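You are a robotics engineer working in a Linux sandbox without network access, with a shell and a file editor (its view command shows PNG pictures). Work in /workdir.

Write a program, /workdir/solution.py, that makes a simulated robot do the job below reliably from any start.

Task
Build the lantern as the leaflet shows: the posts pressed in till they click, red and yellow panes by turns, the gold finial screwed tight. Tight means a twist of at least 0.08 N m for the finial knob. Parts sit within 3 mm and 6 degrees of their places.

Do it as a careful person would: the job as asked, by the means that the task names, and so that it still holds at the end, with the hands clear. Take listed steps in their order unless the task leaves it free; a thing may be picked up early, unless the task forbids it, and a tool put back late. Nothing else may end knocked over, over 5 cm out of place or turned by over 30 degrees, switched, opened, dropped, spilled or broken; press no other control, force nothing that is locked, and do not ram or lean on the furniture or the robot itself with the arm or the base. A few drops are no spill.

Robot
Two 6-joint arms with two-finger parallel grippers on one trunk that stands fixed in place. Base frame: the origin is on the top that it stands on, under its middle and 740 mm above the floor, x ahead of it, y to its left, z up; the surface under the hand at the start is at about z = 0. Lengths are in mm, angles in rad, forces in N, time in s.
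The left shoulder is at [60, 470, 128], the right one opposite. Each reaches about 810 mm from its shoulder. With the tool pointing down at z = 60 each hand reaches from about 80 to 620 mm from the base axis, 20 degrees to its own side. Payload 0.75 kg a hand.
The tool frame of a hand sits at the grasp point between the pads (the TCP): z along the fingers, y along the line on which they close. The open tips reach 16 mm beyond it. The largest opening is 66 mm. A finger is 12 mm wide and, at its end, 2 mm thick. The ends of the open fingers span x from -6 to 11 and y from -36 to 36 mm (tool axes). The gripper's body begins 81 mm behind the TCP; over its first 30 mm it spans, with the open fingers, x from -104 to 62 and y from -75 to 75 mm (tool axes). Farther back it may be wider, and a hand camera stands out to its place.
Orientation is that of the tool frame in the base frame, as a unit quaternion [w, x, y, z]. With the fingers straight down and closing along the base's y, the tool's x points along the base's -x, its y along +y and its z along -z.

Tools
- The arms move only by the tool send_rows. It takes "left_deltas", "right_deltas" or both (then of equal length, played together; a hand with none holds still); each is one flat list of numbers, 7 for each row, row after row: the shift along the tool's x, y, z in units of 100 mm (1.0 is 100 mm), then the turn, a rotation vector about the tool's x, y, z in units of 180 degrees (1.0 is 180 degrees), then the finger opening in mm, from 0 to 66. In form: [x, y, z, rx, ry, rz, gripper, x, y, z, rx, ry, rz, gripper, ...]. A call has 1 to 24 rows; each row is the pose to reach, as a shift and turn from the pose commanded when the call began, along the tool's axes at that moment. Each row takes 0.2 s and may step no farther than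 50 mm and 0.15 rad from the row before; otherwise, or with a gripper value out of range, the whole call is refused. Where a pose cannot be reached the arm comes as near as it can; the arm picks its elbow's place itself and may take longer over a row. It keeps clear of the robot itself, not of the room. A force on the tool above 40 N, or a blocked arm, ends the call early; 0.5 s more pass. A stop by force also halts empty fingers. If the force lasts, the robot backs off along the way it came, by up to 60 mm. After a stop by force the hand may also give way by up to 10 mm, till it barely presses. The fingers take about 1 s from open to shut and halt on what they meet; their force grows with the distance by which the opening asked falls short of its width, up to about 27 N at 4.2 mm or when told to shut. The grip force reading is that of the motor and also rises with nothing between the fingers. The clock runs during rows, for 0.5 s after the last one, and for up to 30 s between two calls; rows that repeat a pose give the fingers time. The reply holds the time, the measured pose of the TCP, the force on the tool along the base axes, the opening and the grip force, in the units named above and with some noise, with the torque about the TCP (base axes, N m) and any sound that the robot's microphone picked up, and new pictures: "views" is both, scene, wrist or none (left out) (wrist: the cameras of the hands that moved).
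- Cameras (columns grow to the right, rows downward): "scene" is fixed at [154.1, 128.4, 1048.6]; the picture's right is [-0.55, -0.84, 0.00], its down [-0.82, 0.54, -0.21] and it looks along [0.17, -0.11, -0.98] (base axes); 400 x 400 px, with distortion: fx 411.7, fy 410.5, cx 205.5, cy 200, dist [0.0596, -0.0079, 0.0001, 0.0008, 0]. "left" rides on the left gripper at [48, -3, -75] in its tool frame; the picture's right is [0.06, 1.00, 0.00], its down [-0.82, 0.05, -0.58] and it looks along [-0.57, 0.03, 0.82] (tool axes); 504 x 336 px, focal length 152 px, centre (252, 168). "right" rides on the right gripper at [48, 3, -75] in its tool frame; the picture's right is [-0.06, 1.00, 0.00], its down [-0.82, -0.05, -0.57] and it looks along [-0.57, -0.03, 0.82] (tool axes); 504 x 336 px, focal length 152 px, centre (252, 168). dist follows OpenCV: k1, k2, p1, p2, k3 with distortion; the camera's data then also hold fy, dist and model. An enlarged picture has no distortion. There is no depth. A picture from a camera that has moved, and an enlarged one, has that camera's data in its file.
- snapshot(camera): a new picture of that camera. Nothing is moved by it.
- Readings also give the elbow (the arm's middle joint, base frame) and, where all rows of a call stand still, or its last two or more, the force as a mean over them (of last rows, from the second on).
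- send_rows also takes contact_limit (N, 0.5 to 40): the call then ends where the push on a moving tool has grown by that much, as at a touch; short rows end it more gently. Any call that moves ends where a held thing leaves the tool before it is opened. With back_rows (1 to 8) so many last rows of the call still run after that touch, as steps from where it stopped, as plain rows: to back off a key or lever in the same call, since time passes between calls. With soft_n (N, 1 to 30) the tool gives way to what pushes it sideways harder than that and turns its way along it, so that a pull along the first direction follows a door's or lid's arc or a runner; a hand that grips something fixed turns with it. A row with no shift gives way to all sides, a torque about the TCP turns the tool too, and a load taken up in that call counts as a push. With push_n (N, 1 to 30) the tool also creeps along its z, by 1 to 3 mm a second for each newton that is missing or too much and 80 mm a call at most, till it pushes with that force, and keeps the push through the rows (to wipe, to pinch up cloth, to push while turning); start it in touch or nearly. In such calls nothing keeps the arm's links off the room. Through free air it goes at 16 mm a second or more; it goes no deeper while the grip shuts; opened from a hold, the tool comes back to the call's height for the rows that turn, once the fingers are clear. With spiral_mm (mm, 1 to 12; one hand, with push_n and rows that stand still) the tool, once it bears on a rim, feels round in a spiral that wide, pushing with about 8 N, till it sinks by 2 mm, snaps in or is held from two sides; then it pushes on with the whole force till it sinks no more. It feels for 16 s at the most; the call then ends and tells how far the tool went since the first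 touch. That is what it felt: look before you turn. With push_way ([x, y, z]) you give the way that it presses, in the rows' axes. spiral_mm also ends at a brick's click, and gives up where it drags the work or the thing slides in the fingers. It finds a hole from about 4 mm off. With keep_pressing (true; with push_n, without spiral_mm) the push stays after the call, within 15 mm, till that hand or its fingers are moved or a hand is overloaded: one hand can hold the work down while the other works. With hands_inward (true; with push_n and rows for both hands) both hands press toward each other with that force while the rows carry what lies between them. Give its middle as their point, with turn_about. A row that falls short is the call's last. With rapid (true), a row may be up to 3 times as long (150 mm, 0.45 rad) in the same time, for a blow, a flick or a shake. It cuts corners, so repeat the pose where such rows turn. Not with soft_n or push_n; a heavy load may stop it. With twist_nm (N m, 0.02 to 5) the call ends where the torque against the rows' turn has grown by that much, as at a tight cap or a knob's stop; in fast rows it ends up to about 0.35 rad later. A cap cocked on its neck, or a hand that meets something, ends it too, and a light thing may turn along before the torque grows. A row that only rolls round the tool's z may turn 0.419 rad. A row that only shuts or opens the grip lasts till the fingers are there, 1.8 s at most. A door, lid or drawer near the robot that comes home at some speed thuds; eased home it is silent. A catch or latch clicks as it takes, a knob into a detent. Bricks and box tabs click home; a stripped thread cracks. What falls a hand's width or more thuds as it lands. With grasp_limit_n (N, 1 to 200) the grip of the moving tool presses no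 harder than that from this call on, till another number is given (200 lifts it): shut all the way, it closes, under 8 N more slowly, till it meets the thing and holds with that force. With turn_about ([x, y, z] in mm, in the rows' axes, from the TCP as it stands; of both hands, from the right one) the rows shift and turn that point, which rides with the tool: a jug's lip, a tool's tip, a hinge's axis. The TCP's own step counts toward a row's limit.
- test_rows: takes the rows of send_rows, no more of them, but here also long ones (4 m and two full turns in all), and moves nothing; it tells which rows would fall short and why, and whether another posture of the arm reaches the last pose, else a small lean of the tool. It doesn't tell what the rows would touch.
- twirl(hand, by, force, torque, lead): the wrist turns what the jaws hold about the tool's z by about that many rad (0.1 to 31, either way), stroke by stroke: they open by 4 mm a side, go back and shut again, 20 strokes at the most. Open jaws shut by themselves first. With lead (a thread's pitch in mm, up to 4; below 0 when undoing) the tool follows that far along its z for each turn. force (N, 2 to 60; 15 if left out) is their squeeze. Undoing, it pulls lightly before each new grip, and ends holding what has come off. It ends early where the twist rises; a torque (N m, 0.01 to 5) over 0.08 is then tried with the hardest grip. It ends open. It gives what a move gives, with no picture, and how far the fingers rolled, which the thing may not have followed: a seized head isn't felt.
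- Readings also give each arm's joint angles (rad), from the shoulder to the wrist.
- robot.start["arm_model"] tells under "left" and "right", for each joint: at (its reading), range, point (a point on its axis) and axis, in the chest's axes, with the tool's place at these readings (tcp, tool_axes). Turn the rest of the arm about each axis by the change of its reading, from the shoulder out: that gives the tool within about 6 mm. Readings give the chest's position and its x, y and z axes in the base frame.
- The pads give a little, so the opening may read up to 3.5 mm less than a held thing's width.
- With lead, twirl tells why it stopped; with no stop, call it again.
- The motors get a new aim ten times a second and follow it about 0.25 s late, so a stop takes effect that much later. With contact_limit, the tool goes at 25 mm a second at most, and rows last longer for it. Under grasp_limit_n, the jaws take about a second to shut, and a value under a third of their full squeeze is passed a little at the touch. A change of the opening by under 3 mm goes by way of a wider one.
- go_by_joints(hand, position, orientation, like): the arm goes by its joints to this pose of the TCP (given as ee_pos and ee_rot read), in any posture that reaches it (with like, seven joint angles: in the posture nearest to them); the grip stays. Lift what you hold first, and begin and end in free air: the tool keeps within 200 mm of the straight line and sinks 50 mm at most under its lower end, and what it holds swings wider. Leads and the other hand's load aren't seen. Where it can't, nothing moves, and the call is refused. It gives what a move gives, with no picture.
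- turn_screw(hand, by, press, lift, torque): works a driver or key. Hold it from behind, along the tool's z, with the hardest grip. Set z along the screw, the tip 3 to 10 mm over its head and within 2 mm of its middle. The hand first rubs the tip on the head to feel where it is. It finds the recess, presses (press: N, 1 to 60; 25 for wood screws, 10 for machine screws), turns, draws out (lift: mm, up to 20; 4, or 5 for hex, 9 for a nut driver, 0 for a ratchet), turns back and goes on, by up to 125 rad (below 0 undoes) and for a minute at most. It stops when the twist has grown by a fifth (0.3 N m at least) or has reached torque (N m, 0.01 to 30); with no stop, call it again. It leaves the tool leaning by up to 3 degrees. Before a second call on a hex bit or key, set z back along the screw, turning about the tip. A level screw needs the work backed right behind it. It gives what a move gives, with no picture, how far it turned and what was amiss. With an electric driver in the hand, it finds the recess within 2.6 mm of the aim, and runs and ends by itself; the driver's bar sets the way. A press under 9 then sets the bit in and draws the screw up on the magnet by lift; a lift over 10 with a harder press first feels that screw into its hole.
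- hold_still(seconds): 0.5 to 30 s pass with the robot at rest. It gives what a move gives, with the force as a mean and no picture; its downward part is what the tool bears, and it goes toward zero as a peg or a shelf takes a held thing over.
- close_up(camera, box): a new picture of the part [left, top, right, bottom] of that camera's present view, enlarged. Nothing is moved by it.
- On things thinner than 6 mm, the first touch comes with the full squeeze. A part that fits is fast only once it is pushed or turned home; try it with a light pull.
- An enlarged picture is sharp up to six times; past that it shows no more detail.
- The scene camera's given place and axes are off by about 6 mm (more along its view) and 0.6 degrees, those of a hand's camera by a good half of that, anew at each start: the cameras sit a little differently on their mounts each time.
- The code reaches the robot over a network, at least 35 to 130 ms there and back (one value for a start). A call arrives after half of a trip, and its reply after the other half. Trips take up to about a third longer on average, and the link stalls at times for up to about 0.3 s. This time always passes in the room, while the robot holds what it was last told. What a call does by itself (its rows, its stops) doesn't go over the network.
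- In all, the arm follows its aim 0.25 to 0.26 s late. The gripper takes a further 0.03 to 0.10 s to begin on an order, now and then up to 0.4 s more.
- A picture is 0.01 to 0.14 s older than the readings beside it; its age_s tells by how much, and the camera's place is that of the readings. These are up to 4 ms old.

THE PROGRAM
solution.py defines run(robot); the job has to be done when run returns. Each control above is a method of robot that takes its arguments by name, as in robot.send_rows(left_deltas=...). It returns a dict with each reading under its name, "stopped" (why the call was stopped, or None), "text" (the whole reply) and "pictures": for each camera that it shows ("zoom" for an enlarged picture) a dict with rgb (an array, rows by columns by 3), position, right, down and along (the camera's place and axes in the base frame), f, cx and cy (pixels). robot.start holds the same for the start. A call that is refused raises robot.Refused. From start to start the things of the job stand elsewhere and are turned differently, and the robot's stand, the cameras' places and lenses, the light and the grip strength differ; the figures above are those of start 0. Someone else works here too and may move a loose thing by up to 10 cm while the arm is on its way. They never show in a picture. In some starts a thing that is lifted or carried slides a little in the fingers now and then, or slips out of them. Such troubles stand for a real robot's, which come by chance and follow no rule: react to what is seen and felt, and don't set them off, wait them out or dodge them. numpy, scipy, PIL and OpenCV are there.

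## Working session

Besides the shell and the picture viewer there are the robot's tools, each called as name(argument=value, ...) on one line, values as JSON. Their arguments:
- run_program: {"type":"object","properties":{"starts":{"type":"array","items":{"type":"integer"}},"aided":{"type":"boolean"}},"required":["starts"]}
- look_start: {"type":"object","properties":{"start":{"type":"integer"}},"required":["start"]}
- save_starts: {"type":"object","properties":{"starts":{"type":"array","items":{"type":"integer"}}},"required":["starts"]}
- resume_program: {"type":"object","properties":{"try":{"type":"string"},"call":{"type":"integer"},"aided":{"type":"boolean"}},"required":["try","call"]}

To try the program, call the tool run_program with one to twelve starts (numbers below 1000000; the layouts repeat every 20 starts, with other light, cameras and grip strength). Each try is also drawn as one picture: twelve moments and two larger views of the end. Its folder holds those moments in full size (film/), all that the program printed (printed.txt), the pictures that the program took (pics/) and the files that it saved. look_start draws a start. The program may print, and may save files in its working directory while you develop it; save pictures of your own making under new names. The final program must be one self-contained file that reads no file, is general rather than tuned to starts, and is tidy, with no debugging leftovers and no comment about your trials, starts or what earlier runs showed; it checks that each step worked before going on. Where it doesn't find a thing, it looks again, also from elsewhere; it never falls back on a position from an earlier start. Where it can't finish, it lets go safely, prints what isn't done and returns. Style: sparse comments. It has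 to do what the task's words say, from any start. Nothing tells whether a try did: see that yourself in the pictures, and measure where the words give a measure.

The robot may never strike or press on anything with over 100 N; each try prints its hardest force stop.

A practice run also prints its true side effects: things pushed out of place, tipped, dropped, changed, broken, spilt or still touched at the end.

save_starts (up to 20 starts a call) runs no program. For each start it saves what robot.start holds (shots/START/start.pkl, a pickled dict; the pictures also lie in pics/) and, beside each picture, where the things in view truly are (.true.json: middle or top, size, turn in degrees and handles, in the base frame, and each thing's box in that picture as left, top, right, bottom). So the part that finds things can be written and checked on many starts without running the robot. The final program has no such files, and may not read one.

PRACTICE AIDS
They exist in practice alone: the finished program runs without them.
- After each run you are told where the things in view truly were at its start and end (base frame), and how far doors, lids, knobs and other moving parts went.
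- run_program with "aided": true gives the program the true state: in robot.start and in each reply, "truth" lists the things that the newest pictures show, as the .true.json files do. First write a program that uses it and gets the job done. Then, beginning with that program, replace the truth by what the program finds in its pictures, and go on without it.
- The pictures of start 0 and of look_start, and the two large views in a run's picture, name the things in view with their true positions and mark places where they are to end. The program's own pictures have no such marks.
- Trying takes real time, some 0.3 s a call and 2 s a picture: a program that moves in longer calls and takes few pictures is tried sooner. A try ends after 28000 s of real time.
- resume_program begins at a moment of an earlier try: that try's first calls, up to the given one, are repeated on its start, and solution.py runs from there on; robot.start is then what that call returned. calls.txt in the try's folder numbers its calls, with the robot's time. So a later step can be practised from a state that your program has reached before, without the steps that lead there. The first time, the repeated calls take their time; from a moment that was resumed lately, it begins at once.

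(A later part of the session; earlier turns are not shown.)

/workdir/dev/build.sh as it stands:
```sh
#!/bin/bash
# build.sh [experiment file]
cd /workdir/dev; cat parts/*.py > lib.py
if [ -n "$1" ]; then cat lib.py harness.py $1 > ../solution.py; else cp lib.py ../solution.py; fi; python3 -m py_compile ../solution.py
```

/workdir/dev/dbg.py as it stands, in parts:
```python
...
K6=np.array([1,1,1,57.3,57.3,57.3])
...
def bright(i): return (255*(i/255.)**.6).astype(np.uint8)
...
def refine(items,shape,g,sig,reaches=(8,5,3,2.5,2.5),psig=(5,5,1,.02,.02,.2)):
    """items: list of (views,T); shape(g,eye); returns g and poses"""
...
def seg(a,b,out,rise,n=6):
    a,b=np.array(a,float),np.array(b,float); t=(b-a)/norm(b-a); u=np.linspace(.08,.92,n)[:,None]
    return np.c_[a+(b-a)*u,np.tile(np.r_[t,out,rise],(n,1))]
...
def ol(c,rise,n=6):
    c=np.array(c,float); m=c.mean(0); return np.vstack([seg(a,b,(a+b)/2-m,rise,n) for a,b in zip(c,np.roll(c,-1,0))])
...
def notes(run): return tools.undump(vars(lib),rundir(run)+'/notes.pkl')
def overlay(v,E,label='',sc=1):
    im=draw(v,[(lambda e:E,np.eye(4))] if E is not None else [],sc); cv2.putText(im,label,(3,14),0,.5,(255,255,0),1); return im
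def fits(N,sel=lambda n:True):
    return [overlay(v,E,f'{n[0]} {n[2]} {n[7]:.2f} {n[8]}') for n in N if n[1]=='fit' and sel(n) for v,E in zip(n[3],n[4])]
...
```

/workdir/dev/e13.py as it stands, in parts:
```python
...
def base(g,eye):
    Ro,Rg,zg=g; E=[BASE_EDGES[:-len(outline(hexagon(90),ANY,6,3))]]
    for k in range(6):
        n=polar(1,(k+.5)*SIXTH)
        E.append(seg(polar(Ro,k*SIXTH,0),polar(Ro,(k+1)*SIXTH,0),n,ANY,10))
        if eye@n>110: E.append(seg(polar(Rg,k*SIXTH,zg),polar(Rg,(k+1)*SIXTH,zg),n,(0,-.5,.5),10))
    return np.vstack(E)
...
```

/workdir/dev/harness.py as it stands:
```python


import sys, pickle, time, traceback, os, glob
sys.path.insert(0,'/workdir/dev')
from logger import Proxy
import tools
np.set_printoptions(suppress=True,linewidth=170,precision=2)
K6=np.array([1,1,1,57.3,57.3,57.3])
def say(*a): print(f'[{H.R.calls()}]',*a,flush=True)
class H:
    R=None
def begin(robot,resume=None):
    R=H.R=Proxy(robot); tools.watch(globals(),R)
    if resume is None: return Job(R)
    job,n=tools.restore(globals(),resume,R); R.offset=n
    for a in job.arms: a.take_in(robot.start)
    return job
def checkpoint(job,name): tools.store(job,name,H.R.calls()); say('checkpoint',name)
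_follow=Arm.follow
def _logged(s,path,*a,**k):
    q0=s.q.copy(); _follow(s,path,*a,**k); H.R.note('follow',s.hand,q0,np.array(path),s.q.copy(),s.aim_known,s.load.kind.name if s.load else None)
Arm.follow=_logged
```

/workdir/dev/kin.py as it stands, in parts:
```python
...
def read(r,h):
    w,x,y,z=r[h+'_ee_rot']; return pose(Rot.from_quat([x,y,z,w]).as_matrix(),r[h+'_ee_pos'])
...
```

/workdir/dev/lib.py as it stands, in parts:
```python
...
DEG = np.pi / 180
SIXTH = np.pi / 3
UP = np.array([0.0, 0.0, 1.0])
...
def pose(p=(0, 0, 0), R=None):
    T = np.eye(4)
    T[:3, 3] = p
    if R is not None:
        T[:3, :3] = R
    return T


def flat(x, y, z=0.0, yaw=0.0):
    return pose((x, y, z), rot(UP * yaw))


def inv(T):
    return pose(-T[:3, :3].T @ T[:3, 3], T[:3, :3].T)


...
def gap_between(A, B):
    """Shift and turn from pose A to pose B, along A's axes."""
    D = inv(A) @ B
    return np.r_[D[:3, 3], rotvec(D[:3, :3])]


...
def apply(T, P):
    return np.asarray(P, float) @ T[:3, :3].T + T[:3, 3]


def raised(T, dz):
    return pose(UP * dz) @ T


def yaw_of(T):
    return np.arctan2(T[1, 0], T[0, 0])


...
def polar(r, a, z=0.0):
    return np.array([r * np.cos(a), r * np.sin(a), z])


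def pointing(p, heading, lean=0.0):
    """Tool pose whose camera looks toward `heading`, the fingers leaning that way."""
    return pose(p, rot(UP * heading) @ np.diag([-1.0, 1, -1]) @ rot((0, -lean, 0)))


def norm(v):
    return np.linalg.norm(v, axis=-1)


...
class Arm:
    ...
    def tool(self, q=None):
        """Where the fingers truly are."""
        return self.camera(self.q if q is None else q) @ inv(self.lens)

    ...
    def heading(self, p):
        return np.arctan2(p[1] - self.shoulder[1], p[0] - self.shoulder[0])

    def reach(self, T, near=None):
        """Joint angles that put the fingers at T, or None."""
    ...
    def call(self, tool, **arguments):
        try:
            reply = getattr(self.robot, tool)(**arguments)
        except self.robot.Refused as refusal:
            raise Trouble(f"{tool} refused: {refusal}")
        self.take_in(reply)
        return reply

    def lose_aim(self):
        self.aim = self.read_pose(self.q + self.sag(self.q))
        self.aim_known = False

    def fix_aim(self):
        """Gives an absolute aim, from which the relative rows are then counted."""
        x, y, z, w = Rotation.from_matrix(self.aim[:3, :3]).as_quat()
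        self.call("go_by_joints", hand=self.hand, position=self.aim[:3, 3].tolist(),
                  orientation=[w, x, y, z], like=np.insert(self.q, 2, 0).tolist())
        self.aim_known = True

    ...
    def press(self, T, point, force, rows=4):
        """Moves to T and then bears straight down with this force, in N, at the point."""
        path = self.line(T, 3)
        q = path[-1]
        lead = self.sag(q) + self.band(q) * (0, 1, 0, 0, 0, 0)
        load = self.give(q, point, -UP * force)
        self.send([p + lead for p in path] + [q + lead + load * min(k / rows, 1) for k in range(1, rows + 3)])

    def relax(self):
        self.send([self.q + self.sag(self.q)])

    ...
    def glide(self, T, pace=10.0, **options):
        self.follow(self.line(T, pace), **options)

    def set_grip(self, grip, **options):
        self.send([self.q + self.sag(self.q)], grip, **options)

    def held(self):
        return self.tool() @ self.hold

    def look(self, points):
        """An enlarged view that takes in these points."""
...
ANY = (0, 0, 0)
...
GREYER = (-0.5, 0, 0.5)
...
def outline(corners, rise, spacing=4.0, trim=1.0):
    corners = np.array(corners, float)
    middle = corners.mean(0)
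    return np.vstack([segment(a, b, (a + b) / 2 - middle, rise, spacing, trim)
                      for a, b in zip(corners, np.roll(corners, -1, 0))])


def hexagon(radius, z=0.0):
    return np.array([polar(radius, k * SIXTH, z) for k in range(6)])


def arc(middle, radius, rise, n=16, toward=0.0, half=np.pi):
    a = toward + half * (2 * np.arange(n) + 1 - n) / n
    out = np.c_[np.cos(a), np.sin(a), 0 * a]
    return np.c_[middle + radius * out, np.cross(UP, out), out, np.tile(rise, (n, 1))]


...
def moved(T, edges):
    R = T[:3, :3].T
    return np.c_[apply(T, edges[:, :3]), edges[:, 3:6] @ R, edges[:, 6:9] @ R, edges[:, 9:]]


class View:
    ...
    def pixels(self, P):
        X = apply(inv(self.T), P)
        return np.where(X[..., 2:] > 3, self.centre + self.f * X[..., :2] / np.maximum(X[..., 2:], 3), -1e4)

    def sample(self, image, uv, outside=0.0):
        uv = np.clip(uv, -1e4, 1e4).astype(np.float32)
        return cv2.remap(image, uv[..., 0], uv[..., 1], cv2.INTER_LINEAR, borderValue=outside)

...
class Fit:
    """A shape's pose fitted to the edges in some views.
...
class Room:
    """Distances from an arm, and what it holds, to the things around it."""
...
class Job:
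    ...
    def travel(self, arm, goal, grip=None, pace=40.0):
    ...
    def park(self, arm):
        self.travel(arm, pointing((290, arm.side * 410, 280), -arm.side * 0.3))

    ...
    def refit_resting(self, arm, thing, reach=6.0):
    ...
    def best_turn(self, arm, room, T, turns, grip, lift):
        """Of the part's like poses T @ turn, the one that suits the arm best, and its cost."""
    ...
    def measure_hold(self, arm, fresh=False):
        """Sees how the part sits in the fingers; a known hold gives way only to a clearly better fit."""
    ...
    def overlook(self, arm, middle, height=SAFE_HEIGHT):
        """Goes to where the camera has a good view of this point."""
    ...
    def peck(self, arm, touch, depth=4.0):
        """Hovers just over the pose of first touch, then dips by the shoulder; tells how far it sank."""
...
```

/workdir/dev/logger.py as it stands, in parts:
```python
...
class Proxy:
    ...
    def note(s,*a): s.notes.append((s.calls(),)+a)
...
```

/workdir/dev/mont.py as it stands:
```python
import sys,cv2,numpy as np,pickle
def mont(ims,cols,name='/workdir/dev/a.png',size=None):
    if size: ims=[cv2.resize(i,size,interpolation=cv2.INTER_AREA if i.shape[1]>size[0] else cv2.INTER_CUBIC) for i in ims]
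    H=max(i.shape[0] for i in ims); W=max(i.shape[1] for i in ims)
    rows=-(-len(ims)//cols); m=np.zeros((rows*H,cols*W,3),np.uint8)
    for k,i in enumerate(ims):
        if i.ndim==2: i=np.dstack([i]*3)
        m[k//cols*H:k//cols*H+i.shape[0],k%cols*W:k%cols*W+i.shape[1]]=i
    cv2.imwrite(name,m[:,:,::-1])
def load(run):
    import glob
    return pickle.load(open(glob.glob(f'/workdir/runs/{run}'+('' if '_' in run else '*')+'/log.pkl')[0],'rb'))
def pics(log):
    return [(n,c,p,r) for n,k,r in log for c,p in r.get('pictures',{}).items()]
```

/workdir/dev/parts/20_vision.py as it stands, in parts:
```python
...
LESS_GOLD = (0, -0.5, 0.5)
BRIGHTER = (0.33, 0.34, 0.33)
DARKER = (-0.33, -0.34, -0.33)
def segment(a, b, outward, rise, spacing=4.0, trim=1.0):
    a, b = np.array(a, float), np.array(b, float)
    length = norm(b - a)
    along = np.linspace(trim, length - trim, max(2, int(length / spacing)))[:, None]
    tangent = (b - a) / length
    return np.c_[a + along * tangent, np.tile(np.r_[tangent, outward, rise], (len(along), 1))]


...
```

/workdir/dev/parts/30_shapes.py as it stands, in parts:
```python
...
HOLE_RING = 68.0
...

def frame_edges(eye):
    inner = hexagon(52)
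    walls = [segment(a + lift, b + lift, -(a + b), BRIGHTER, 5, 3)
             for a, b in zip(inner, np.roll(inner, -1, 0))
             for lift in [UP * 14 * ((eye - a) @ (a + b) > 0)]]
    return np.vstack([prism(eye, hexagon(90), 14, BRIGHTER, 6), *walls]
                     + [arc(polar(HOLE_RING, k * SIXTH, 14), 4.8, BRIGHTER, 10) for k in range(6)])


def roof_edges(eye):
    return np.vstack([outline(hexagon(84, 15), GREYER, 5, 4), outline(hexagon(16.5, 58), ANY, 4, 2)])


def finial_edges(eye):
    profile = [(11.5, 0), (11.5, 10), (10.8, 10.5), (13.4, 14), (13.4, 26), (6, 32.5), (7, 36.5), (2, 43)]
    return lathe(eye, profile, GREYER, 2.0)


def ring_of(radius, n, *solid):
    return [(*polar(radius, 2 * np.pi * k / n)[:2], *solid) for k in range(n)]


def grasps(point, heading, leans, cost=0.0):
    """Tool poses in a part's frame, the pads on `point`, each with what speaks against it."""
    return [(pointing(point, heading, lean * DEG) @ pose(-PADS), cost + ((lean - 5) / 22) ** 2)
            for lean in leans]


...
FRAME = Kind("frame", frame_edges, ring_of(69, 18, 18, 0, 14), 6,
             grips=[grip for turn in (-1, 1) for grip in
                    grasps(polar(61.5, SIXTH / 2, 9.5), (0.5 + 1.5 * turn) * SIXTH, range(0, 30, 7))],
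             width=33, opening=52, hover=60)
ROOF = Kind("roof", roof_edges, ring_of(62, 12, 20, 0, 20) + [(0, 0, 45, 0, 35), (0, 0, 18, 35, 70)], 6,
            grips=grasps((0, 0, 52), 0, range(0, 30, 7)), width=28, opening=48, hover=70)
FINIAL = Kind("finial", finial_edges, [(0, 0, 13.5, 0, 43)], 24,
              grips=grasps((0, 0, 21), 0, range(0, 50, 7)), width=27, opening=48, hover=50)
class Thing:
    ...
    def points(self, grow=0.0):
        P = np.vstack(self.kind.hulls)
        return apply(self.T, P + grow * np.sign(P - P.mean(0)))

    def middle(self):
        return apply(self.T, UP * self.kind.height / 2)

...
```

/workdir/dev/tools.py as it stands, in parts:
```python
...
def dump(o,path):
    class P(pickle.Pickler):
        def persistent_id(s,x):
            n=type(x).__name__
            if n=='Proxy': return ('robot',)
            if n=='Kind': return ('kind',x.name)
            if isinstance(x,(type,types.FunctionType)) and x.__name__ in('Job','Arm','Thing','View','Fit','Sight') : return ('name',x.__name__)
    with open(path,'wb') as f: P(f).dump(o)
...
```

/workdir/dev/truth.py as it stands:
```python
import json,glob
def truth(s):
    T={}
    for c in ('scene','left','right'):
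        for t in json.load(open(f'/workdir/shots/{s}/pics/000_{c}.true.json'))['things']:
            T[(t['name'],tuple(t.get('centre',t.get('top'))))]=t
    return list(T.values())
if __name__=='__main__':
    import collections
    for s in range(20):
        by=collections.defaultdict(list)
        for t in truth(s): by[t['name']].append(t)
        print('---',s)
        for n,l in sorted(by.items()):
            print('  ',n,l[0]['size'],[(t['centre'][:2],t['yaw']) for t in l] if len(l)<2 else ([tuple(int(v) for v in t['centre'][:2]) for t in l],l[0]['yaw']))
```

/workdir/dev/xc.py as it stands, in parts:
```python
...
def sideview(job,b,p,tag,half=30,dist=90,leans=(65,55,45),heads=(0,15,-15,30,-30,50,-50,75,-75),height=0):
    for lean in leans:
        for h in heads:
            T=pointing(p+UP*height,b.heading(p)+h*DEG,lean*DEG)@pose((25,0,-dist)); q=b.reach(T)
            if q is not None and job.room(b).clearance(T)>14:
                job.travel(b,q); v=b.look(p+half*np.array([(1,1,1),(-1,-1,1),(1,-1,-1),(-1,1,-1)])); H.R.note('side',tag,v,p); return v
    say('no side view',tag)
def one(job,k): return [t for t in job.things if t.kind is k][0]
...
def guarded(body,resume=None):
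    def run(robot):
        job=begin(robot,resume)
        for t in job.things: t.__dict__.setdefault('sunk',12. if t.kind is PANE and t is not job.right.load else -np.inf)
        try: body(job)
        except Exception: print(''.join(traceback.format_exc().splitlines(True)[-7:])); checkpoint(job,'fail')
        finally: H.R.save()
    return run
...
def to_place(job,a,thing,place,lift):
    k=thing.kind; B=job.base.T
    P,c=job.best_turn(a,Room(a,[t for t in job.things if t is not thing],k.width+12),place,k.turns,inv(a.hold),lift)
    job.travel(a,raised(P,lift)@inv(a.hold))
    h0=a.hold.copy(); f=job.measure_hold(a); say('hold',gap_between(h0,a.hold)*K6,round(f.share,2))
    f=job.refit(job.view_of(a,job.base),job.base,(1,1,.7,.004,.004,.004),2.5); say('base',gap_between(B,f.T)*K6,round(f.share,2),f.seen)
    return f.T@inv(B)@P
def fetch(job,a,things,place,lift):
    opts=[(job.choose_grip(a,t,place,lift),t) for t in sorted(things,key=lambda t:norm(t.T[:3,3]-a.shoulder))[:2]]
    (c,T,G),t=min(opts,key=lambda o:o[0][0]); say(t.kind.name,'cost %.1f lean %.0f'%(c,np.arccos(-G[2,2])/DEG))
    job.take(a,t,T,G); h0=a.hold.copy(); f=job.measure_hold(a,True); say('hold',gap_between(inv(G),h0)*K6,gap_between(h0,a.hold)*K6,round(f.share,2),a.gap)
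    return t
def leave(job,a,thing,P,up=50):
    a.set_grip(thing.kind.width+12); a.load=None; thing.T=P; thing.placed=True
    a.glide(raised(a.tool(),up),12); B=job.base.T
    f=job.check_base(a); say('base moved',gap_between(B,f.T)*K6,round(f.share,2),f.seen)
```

View /workdir/dev/a.png

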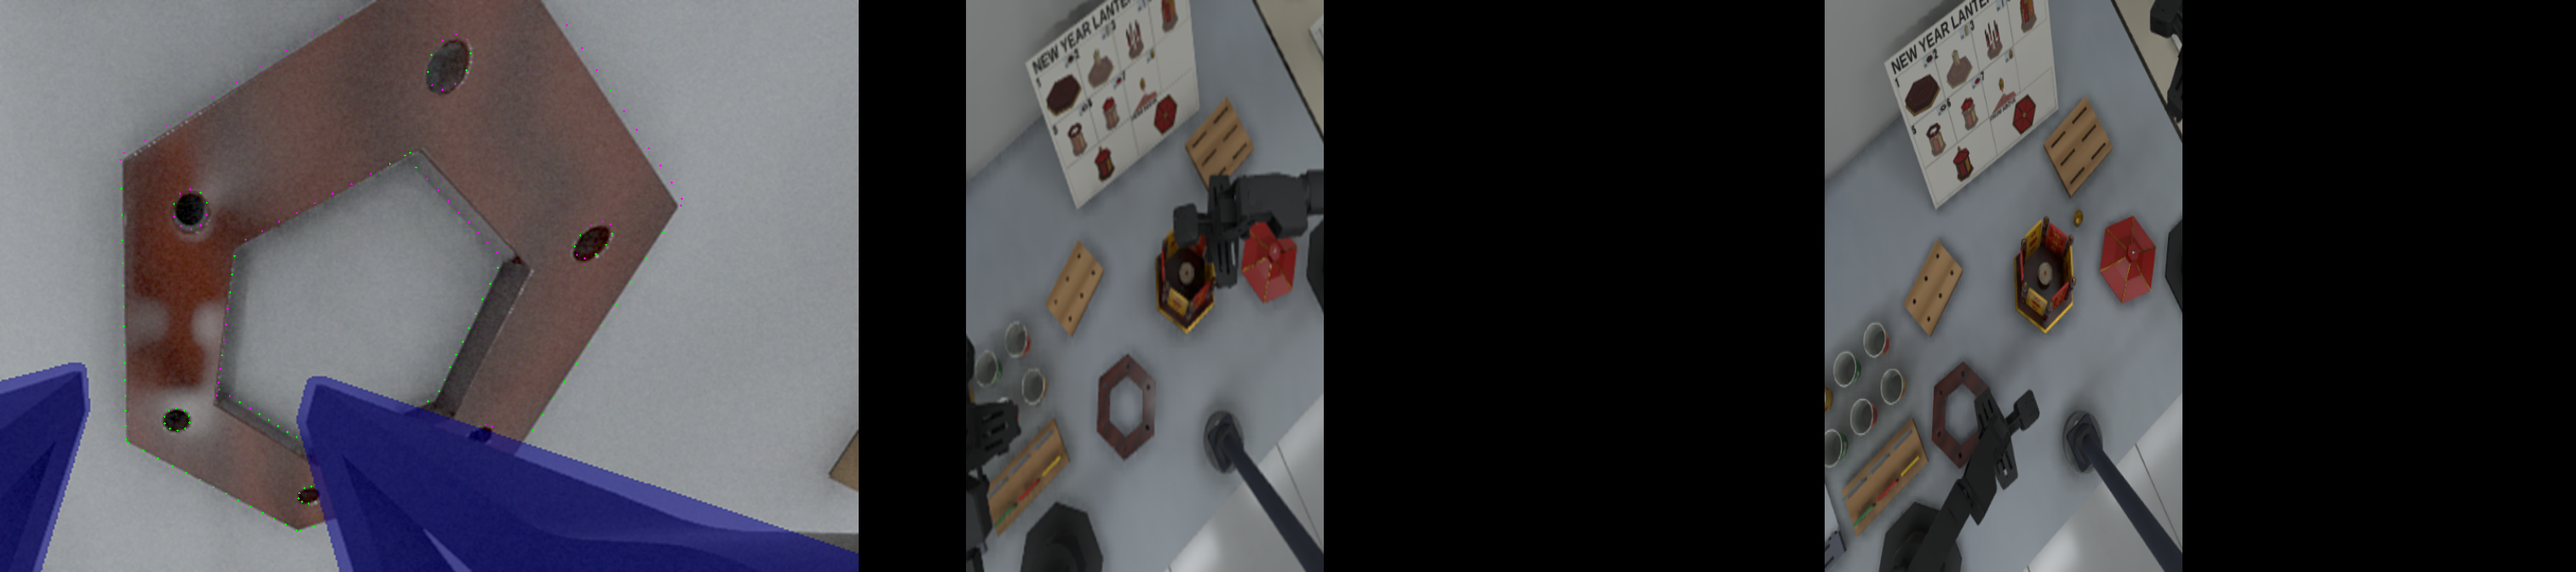

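```bash
cd /workdir/dev; cat > t3.py <<'E'
from dbg import *
N=notes('019')
n=[n for n in N if n[1]=='fit'][-1]; v=n[3][0]; T=n[6]
def top(v,T,z,R=100,sc=4,rings=()):
    g=np.arange(-R,R,1/sc); P=np.stack([*np.meshgrid(g,g),z+0*g[None]+0*g[:,None]],-1)
    im=bright(v.sample(v.rgb,v.pixels(apply(T,P))))
    for r in rings:
        H=hexagon(r)[:,:2]
        for a,b in zip(H,np.roll(H,-1,0)):
            for u in np.linspace(0,1,15): cv2.circle(im,tuple((((a+(b-a)*u)+R)*sc).astype(int)),1,(0,255,255),-1)
    return im
def shape(g,eye):
    ro,ri,rh,ring,h=g; E=[ol(hexagon(ro,h),ANY,10),ol(hexagon(ri,h),ANY,8)]+[arc(polar(ring,k*SIXTH,h),rh,ANY,12) for k in range(6)]
    return np.vstack(E)
for g0 in([88,54,4.5,68,14],[90,54,4.5,68,14]):
  g,Ts=refine([([v],T)],shape,g0,[2,2,1,1e-3,1e-3],(8,5,3,2.5),psig=(3,3,4,.03,.03,.03)); print(g,gap_between(T,Ts[0])*K6)
s=[n for n in N if n[1]=='side'][0]
mont([top(v,Ts[0],14,rings=(g[0],g[1])),cv2.resize(bright(s[3].rgb)[:,100:436],(800,800),interpolation=cv2.INTER_CUBIC)],2)
E
python3 t3.py
```

```text
[89.58 51.98  4.86 68.   14.  ] [-0.32  0.81 -0.23 -0.27  0.03 -0.16]
[89.59 51.99  4.86 68.   14.  ] [-0.32  0.81 -0.24 -0.27  0.03 -0.16]
```

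View /workdir/dev/a.png

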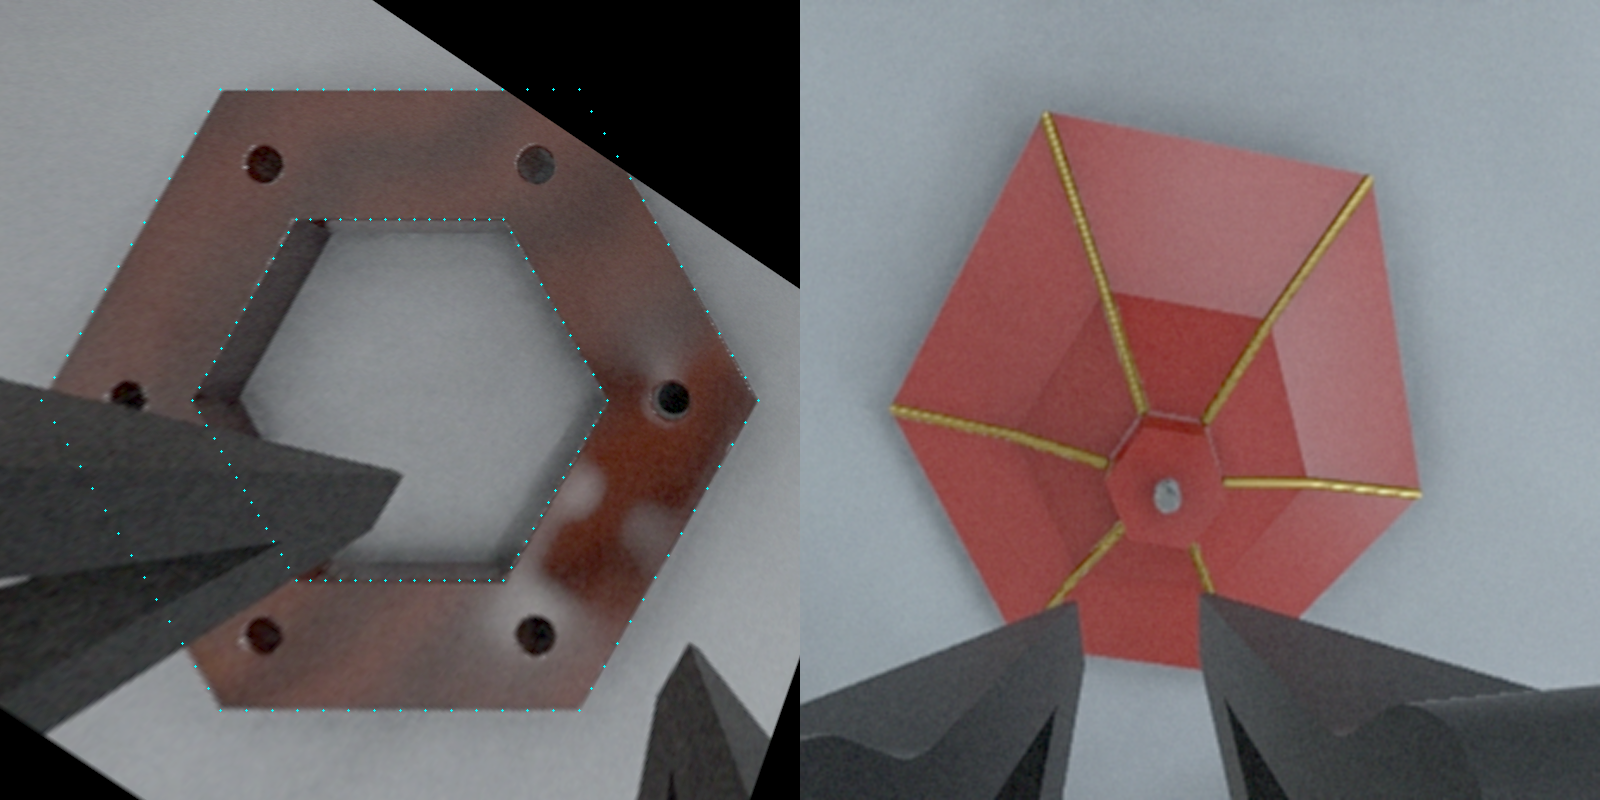

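```bash
cd /workdir/dev; python3 - <<'E'
p='parts/30_shapes.py'; s=open(p).read()
a=s.index('def frame_edges'); b=s.index('def roof_edges')
s=s[:a]+'''FRAME_EDGES = np.vstack([outline(hexagon(89.6, 14), ANY, 6, 3), outline(hexagon(52, 14), ANY, 5, 3)]
                        + [arc(polar(HOLE_RING, k * SIXTH, 14), 4.85, ANY, 10) for k in range(6)])


def frame_edges(eye):
    return FRAME_EDGES


'''+s[b:]
s=s.replace("polar(61.5, SIXTH / 2, 9.5)","polar(61.5, SIXTH / 2, 10.5)")
open(p,'w').write(s)
E
cat > b10.py <<'E'
def body(job):
    a,b=job.arms
    a.lose_aim(); a.glide(raised(a.tool(),60),10); a.fix_aim()
    t=one(job,FRAME); t.T=flat(209.5,246.3,0,-35*DEG)
    t=one(job,ROOF); m=t.middle(); b.set_grip(66)
    for turn,lean,d in ((0,0,130),(0,25,130),(50,20,130),(-50,20,130),(100,5,130),(-100,5,130),(0,40,130)):
        T=pointing(m,b.heading(m)+turn*DEG,lean*DEG)@pose((0,0,-d)); q=b.reach(T)
        if q is None: say('no',turn,lean); continue
        try: job.travel(b,q)
        except Trouble as e: say(e); continue
        H.R.note('side','roof',b.look(t.points(5)),t.T)
    job.park(b)
    t=one(job,FRAME); place=raised(job.base.T,122)
    fetch(job,a,[t],place,28); checkpoint(job,'frame')
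    P=to_place(job,a,t,place,28); tip=lambda: (gap_between(P,a.held())*K6).round(1)
    sideview(job,b,P[:3,3]+UP*10,'frame',90,dist=190,leans=(75,65,55))
    for j in range(5):
        d=job.peck(a,raised(P,13),7); say('peck',job.hovered.round(1),tip())
        if d>4: break
    else: return
    for F in(1,3): a.press(P@inv(a.hold),a.hold[:3,3],F); say('press',F,tip(),a.heard)
    H.R.note('side','frame',b.look(t.points(10)),P)
    a.relax(); leave(job,a,t,P); f=job.refit_resting(a,t,3); say('frame',gap_between(P,f.T)*K6,f.share)
    H.R.note('side','frame',b.look(t.points(10)),P)
    job.park(a); job.park(b); checkpoint(job,'framed')
run=guarded(body,'/workdir/runs/019_start0/cp_fail.pkl')
E
cat xc.py b10.py > x10.py; ./build.sh x10.py
```

```text
(no output)
```

resume_program(try="019_start0", call=377)

```text
start 0: the program ran to its end; ended at 743 s after 41 calls; force stops 1, the hardest at 46 N; side effects: none; picture: runs/020_start0/film.png
truly, at the start (base frame, mm): electric candle middle [451.0, -21.0, 36.0], turned -78.0 degrees; red pane middle [397.0, -265.0, 71.0], turned -86.0 degrees; red pane middle [438.0, -262.0, 71.0], turned -86.0 degrees; yellow pane middle [443.0, -342.0, 71.0], turned -86.0 degrees; red pane middle [483.0, -260.0, 71.0], turned -86.0 degrees; yellow pane middle [488.0, -339.0, 71.0], turned -86.0 degrees; lantern frame middle [191.0, 188.0, 7.0], turned -35.0 degrees; lantern roof middle [187.0, -296.0, 35.0], turned 13.0 degrees; lantern post middle [404.0, 239.0, 79.0], turned 110.0 degrees; lantern post middle [422.0, 190.0, 79.0], turned 110.0 degrees; lantern post middle [440.0, 142.0, 79.0], turned 110.0 degrees; lantern post middle [453.0, 257.0, 79.0], turned 110.0 degrees; lantern post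 middle [471.0, 208.0, 79.0], turned 110.0 degrees; lantern post middle [489.0, 160.0, 79.0], turned 110.0 degrees; finial knob middle [326.0, -220.0, 22.0], turned 84.0 degrees; post holder middle [447.0, 199.0, 9.0], turned -70.0 degrees
truly, at the end (base frame, mm): electric candle middle [286.0, -70.0, 54.0], turned -107.0 degrees; red pane middle [317.0, -16.0, 84.0], turned -30.0 degrees; yellow pane middle [256.0, -19.0, 84.0], turned -151.0 degrees; red pane middle [230.0, -69.0, 84.0], turned -90.0 degrees; yellow pane middle [348.0, -70.0, 84.0], turned -90.0 degrees; red pane middle [314.0, -121.0, 84.0], turned -150.0 degrees; yellow pane middle [256.0, -120.0, 84.0], turned -30.0 degrees; lantern frame middle [286.0, -71.0, 159.0], turned -30.0 degrees; lantern roof middle [187.0, -296.0, 35.0], turned 13.0 degrees; lantern post middle [285.0, -138.0, 92.0], turned 74.0 degrees; lantern post middle [344.0, -104.0, 92.0], turned 90.0 degrees; lantern post middle [345.0, -36.0, 92.0], turned 89.0 degrees; lantern post middle [226.0, -103.0, 92.0], turned 59.0 degrees; lantern post middle [286.0, -2.0, 92.0], turned 89.0 degrees; lantern post middle [227.0, -35.0, 92.0], turned 75.0 degrees; finial knob middle [326.0, -220.0, 22.0], turned 84.0 degrees
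[382] no room for the right hand
[382] no room for the right hand
[382] no room for the right hand
[387] no room for the right hand
[388] frame cost 4.4 lean 14
[395] hold [-0.23  0.99 -0.32  0.49  0.06 -0.16] [ 0.32 -0.59 -0.25 -0.42  0.7   0.07] 0.9 32.4
[395] checkpoint frame
[398] hold [ 0.1   0.12  0.01  0.01 -0.    0.01] 0.86
[399] base [0. 0. 0. 0. 0. 0.] 0.0 0
[405] peck [-0.2 -0.4  0.6] [ 2.7 -0.3  3.6  0.9 -0.2  0. ]
[406] press 1 [ 3.3 -1.2 -1.2  0.  -0.4 -0.3] snap
[407] press 3 [ 3.3 -0.9 -1.2  0.1 -0.4 -0.2] snap
[413] base moved [ 2.55 -0.15 -0.36 -0.02  0.   -0.34] 0.95 41
[414] frame [ 2.48 -0.71 -0.29  0.19  0.07 -0.42] 0.9689922480620154
[418] checkpoint framed
real time 106 calls 418
```

```bash
cd /workdir/dev; cat > t1.py <<'E'
from dbg import *
N=notes('020')
ims=[bright(n[3].rgb) for n in N if n[1]=='side']
ims+=fits(N)
mont(ims,4,size=(420,280))
E
python3 t1.py
```

```text
(no output)
```

View /workdir/dev/a.png

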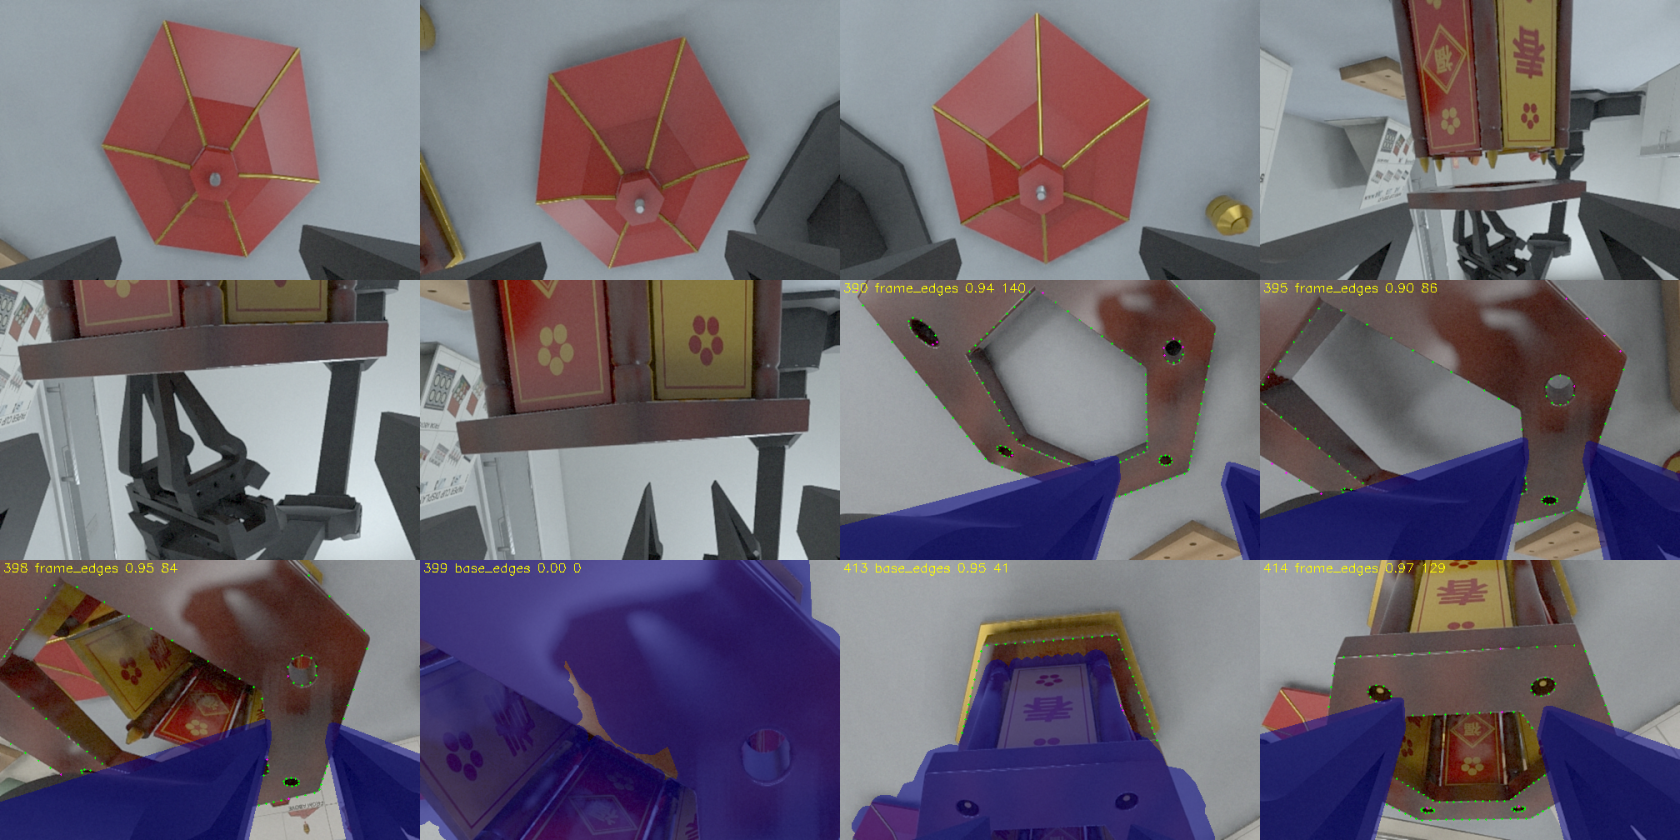

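```bash
cd /workdir/dev; cat > t3.py <<'E'
from dbg import *
V=[n[3] for n in notes('020')+notes('019') if n[1]=='side' and n[2][:4]=='roof']
T=flat(183,-297,0,13*DEG)
best=None
for dx in range(-8,9,4):
  for dy in range(-8,9,4):
    f=Fit(V,lambda e:outline(hexagon(84,15),GREYER,5,4),pose((dx,dy,0))@T,(9,9,9,.01,.01,.1),8)
    if best is None or f.good>best.good: best=f
T=best.T; print(T[:3,3],yaw_of(T)/DEG,best.share)
def top(v,T,z,R=30,sc=6,rings=()):
    g=np.arange(-R,R,1/sc); P=np.stack([*np.meshgrid(g,g),z+0*g[None]+0*g[:,None]],-1)
    im=bright(v.sample(v.rgb,v.pixels(apply(T,P)))); im=np.clip((im.astype(float)-60)*2,0,255).astype(np.uint8)
    for r in rings:
        H=hexagon(r)[:,:2]
        for a,b in zip(H,np.roll(H,-1,0)):
            for u in np.linspace(0,1,8): cv2.circle(im,tuple((((a+(b-a)*u)+R)*sc).astype(int)),1,(0,255,255),-1)
    return im
T0=flat(*T[:2,3],0,yaw_of(T))
mont([top(v,T0,z,rings=(16,)) for z in(54,60) for v in V],4)
pickle.dump(T,open('roofT.pkl','wb'))
E
python3 t3.py
```

```text
[ 180.61 -297.19   -1.77] 12.252068899888036 0.9863387978142076
```

View /workdir/dev/a.png

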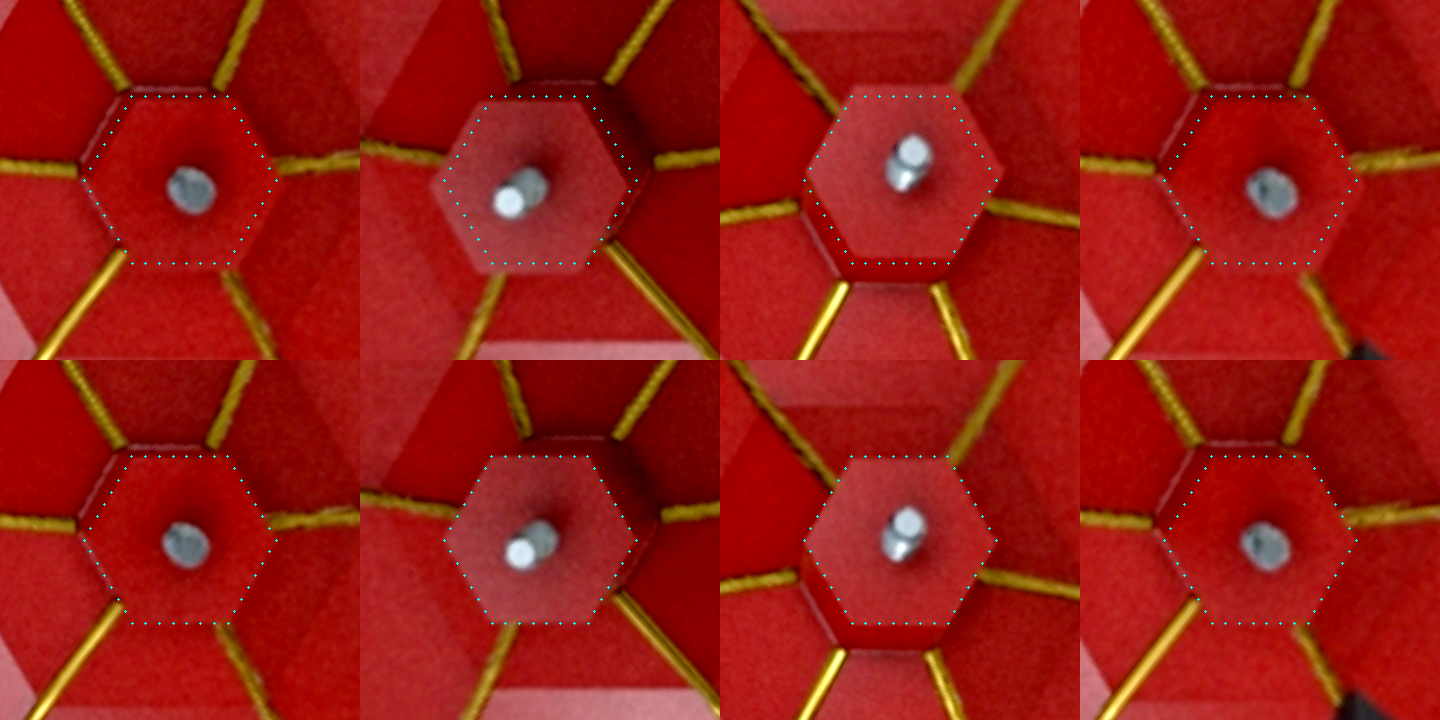

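```bash
cd /workdir/dev; cat > t3.py <<'E'
from dbg import *
V=[n[3] for n in notes('020')+notes('019') if n[1]=='side' and n[2][:4]=='roof']
T=pickle.load(open('roofT.pkl','rb')); T=flat(*T[:2,3],0,yaw_of(T))
def shape(g,eye):
    ro,z0,r1,z1,rb,zb,rk,zk,w,rs,zs=g
    E=[ol(hexagon(ro,z0),GREYER,10),ol(hexagon(r1,z1),ANY,6),ol(hexagon(rk,zk),ANY,4),arc((0,0,zs),rs,ANY,8)]
    for k in range(6):
        t=polar(1,k*SIXTH+np.pi/2)
        for s in(1,-1):
            E+=[seg(polar(ro,k*SIXTH,z0+.5)+s*w*t,polar(r1,k*SIXTH,z1+.5)+s*w*t,s*t,(0.3,-.6,.3),6),seg(polar(r1,k*SIXTH,z1+.5)+s*w*t,polar(rb,k*SIXTH,zb+.5)+s*w*t,s*t,(0.3,-.6,.3),5)]
    return np.vstack(E)
g,Ts=refine([(V,T)],shape,[84,13.5,44,25,16.5,48,16,60,1.2,2.2,70],[2,3,4,6,1e-3,5,1,2,.3,.5,2],(10,6,4,3,2.5),psig=(3,3,1e-3,.01,.01,.03)); print(g,gap_between(T,Ts[0])*K6)
mont([overlay(v,moved(Ts[0],shape(g,0)),sc=2)[:,150:850] for v in V[1:3]],2)
E
python3 t3.py
```

```text
[84.32 12.42 45.17 21.54 16.5  39.87 16.12 59.52  1.05  3.09 66.62] [ 0.05  0.13 -0.   -0.01 -0.01  0.01]
```

View /workdir/dev/a.png

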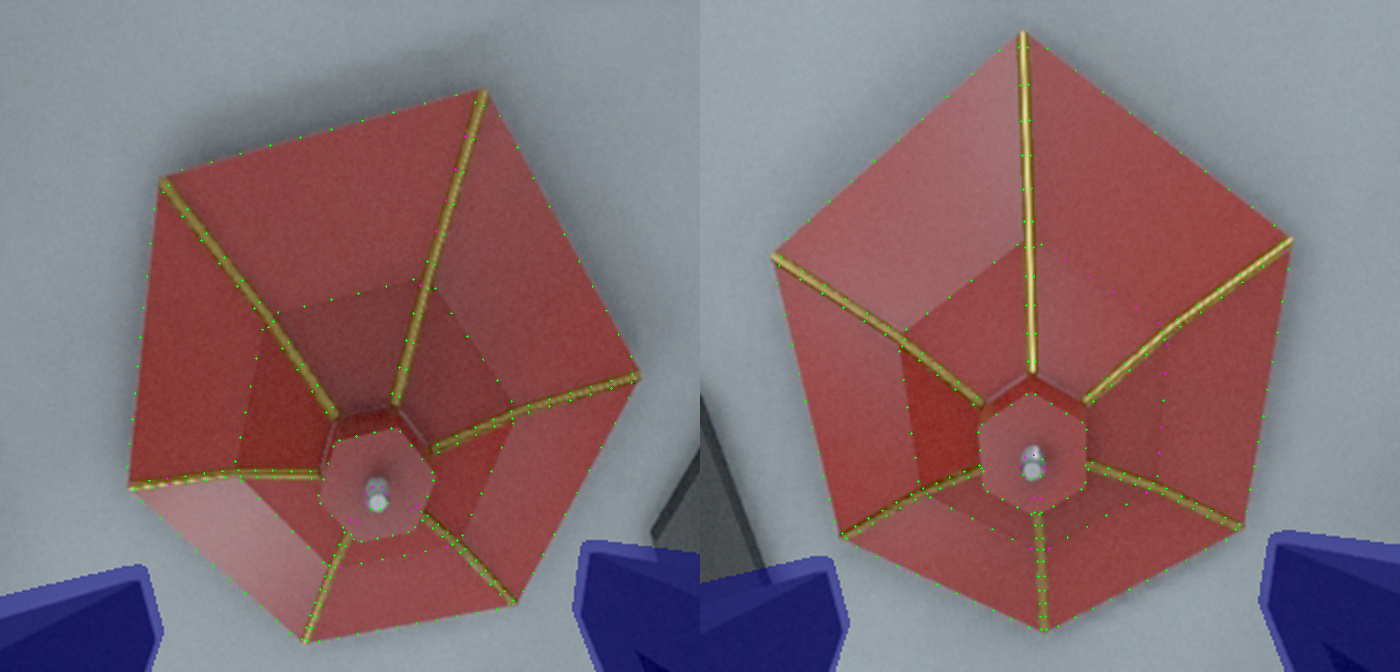

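```bash
cd /workdir/dev; python3 - <<'E'
p='parts/30_shapes.py'; s=open(p).read()
a=s.index('def roof_edges'); b=s.index('def finial_edges')
s=s[:a]+'''ROOF_EDGES = np.vstack(
    [outline(hexagon(84.3, 12.5), GREYER, 5, 4), outline(hexagon(16.1, 59.7), ANY, 4, 2)]
    + [moved(flat(0, 0, 0, k * SIXTH), segment((r0, y, z0), (r1, y, z1), (0, y, 0), LESS_GREEN, 7, 3))
       for k in range(6) for y in (-1.05, 1.05)
       for r0, z0, r1, z1 in ((84.3, 13, 45.2, 22.1), (45.2, 22.1, 16.5, 40.4))])


def roof_edges(eye):
    sight = eye - ROOF_EDGES[:, :3]
    share = np.clip(-(ROOF_EDGES[:, :2] * sight[:, :2]).sum(1) / norm(sight[:, :2]) ** 2, 0, 1)
    nearest = ROOF_EDGES[:, :3] + share[:, None] * sight
    hidden = (share > 0) & (norm(nearest[:, :2]) < np.interp(nearest[:, 2], (22, 40, 66, 67), (45, 18, 18, -1)))
    return ROOF_EDGES[~hidden | (ROOF_EDGES[:, 2] > 59)]


'''+s[b:]
s=s.replace("ring_of(62, 12, 20, 0, 20) + [(0, 0, 45, 0, 35), (0, 0, 18, 35, 70)]","ring_of(66, 18, 16, 0, 18) + [(0, 0, 50, 0, 26), (0, 0, 30, 20, 38), (0, 0, 16, 35, 60), (0, 0, 3, 60, 70)]")
s=s.replace("grasps((0, 0, 52), 0, range(0, 30, 7))","grasps((0, 0, 52), 0, range(0, 36, 7))")
open(p,'w').write(s)
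p='parts/20_vision.py'; s=open(p).read()
s=s.replace("BRIGHTER = (0.33, 0.34, 0.33)","LESS_GREEN = (0.3, -0.6, 0.3)\nBRIGHTER = (0.33, 0.34, 0.33)")
open(p,'w').write(s)
E
cat > b11.py <<'E'
def body(job):
    a,b=job.arms
    fr=one(job,FRAME); job.overlook(b,fr.T[:3,3],270); f=job.refit_resting(b,fr,4); say('frame',gap_between(fr.T,f.T)*K6,f.share,f.T[:3,3]); F=flat(*f.T[:3,3],yaw_of(f.T))
    t=one(job,ROOF); t.T=flat(181,-297,0,12*DEG); place=raised(F,4)
    fetch(job,b,[t],place,26); checkpoint(job,'roof')
    P,c=job.best_turn(b,Room(b,[x for x in job.things if x is not t],40),place,ROOF.turns,inv(b.hold),26)
    job.travel(b,raised(P,30)@inv(b.hold))
    h0=b.hold.copy(); f=job.measure_hold(b); say('hold',gap_between(h0,b.hold)*K6,round(f.share,2)); tip=lambda: (gap_between(P,b.held())*K6).round(1)
    v=sideview(job,a,P[:3,3]+UP*20,'roof',70,dist=150,leans=(65,55)); H.R.note('held',b.held())
    for j in range(5):
        d=job.peck(b,raised(P,10),6); say('peck',job.hovered.round(1),tip())
        if d>3: break
    else: return
    b.heard=''
    for Fo in(1,3): b.press(P@inv(b.hold),b.hold[:3,3],Fo); say('press',Fo,tip(),b.heard)
    H.R.note('side','roof',a.look(t.points(10)),P)
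    b.relax(); b.set_grip(44); b.load=None; t.T=P; t.placed=True; b.glide(raised(b.tool(),35),10)
    f=job.refit_resting(b,t,3); say('roof',gap_between(P,f.T)*K6,f.share); t.T=f.T; R=flat(*f.T[:3,3],0)
    checkpoint(job,'roofed')
    t=one(job,FINIAL); FINIAL.grips=FINIAL.grips[:1]; place=raised(R,60)
    fetch(job,b,[t],place,22)
    P,c=job.best_turn(b,Room(b,[x for x in job.things if x is not t],40),place,FINIAL.turns,inv(b.hold),22)
    job.travel(b,raised(P,24)@inv(b.hold))
    h0=b.hold.copy(); f=job.measure_hold(b); say('hold',gap_between(h0,b.hold)*K6,round(f.share,2))
    ro=one(job,ROOF); f=job.refit_resting(b,ro,2); say('roof',gap_between(ro.T,f.T)*K6,f.share,f.seen)
    side=lambda tag: H.R.note('side',tag,a.look(P[:3,3]+np.array([(0,0,-15),(0,0,50),(20,0,0),(-20,0,0)])),P[:3,3])
    side('over'); checkpoint(job,'finial')
    for j in range(5):
        d=job.peck(b,raised(P,10),6); say('peck',job.hovered.round(1),tip()); side('peck')
        if d>1: break
    b.heard=''
    b.press(P@inv(b.hold),b.hold[:3,3],0.5); say('press',tip(),b.heard); side('pressed'); b.relax(); checkpoint(job,'onstud')
    for j in range(2):
        r=b.call('twirl',hand='right',by=6.3,force=15,torque=0.12,lead=1.0); print(r['text'][:900]); say(tip(),b.heard); side('twirled')
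run=guarded(body,'/workdir/runs/020_start0/cp_framed.pkl')
E
cat xc.py b11.py > x11.py; ./build.sh x11.py
```

```text
(no output)
```

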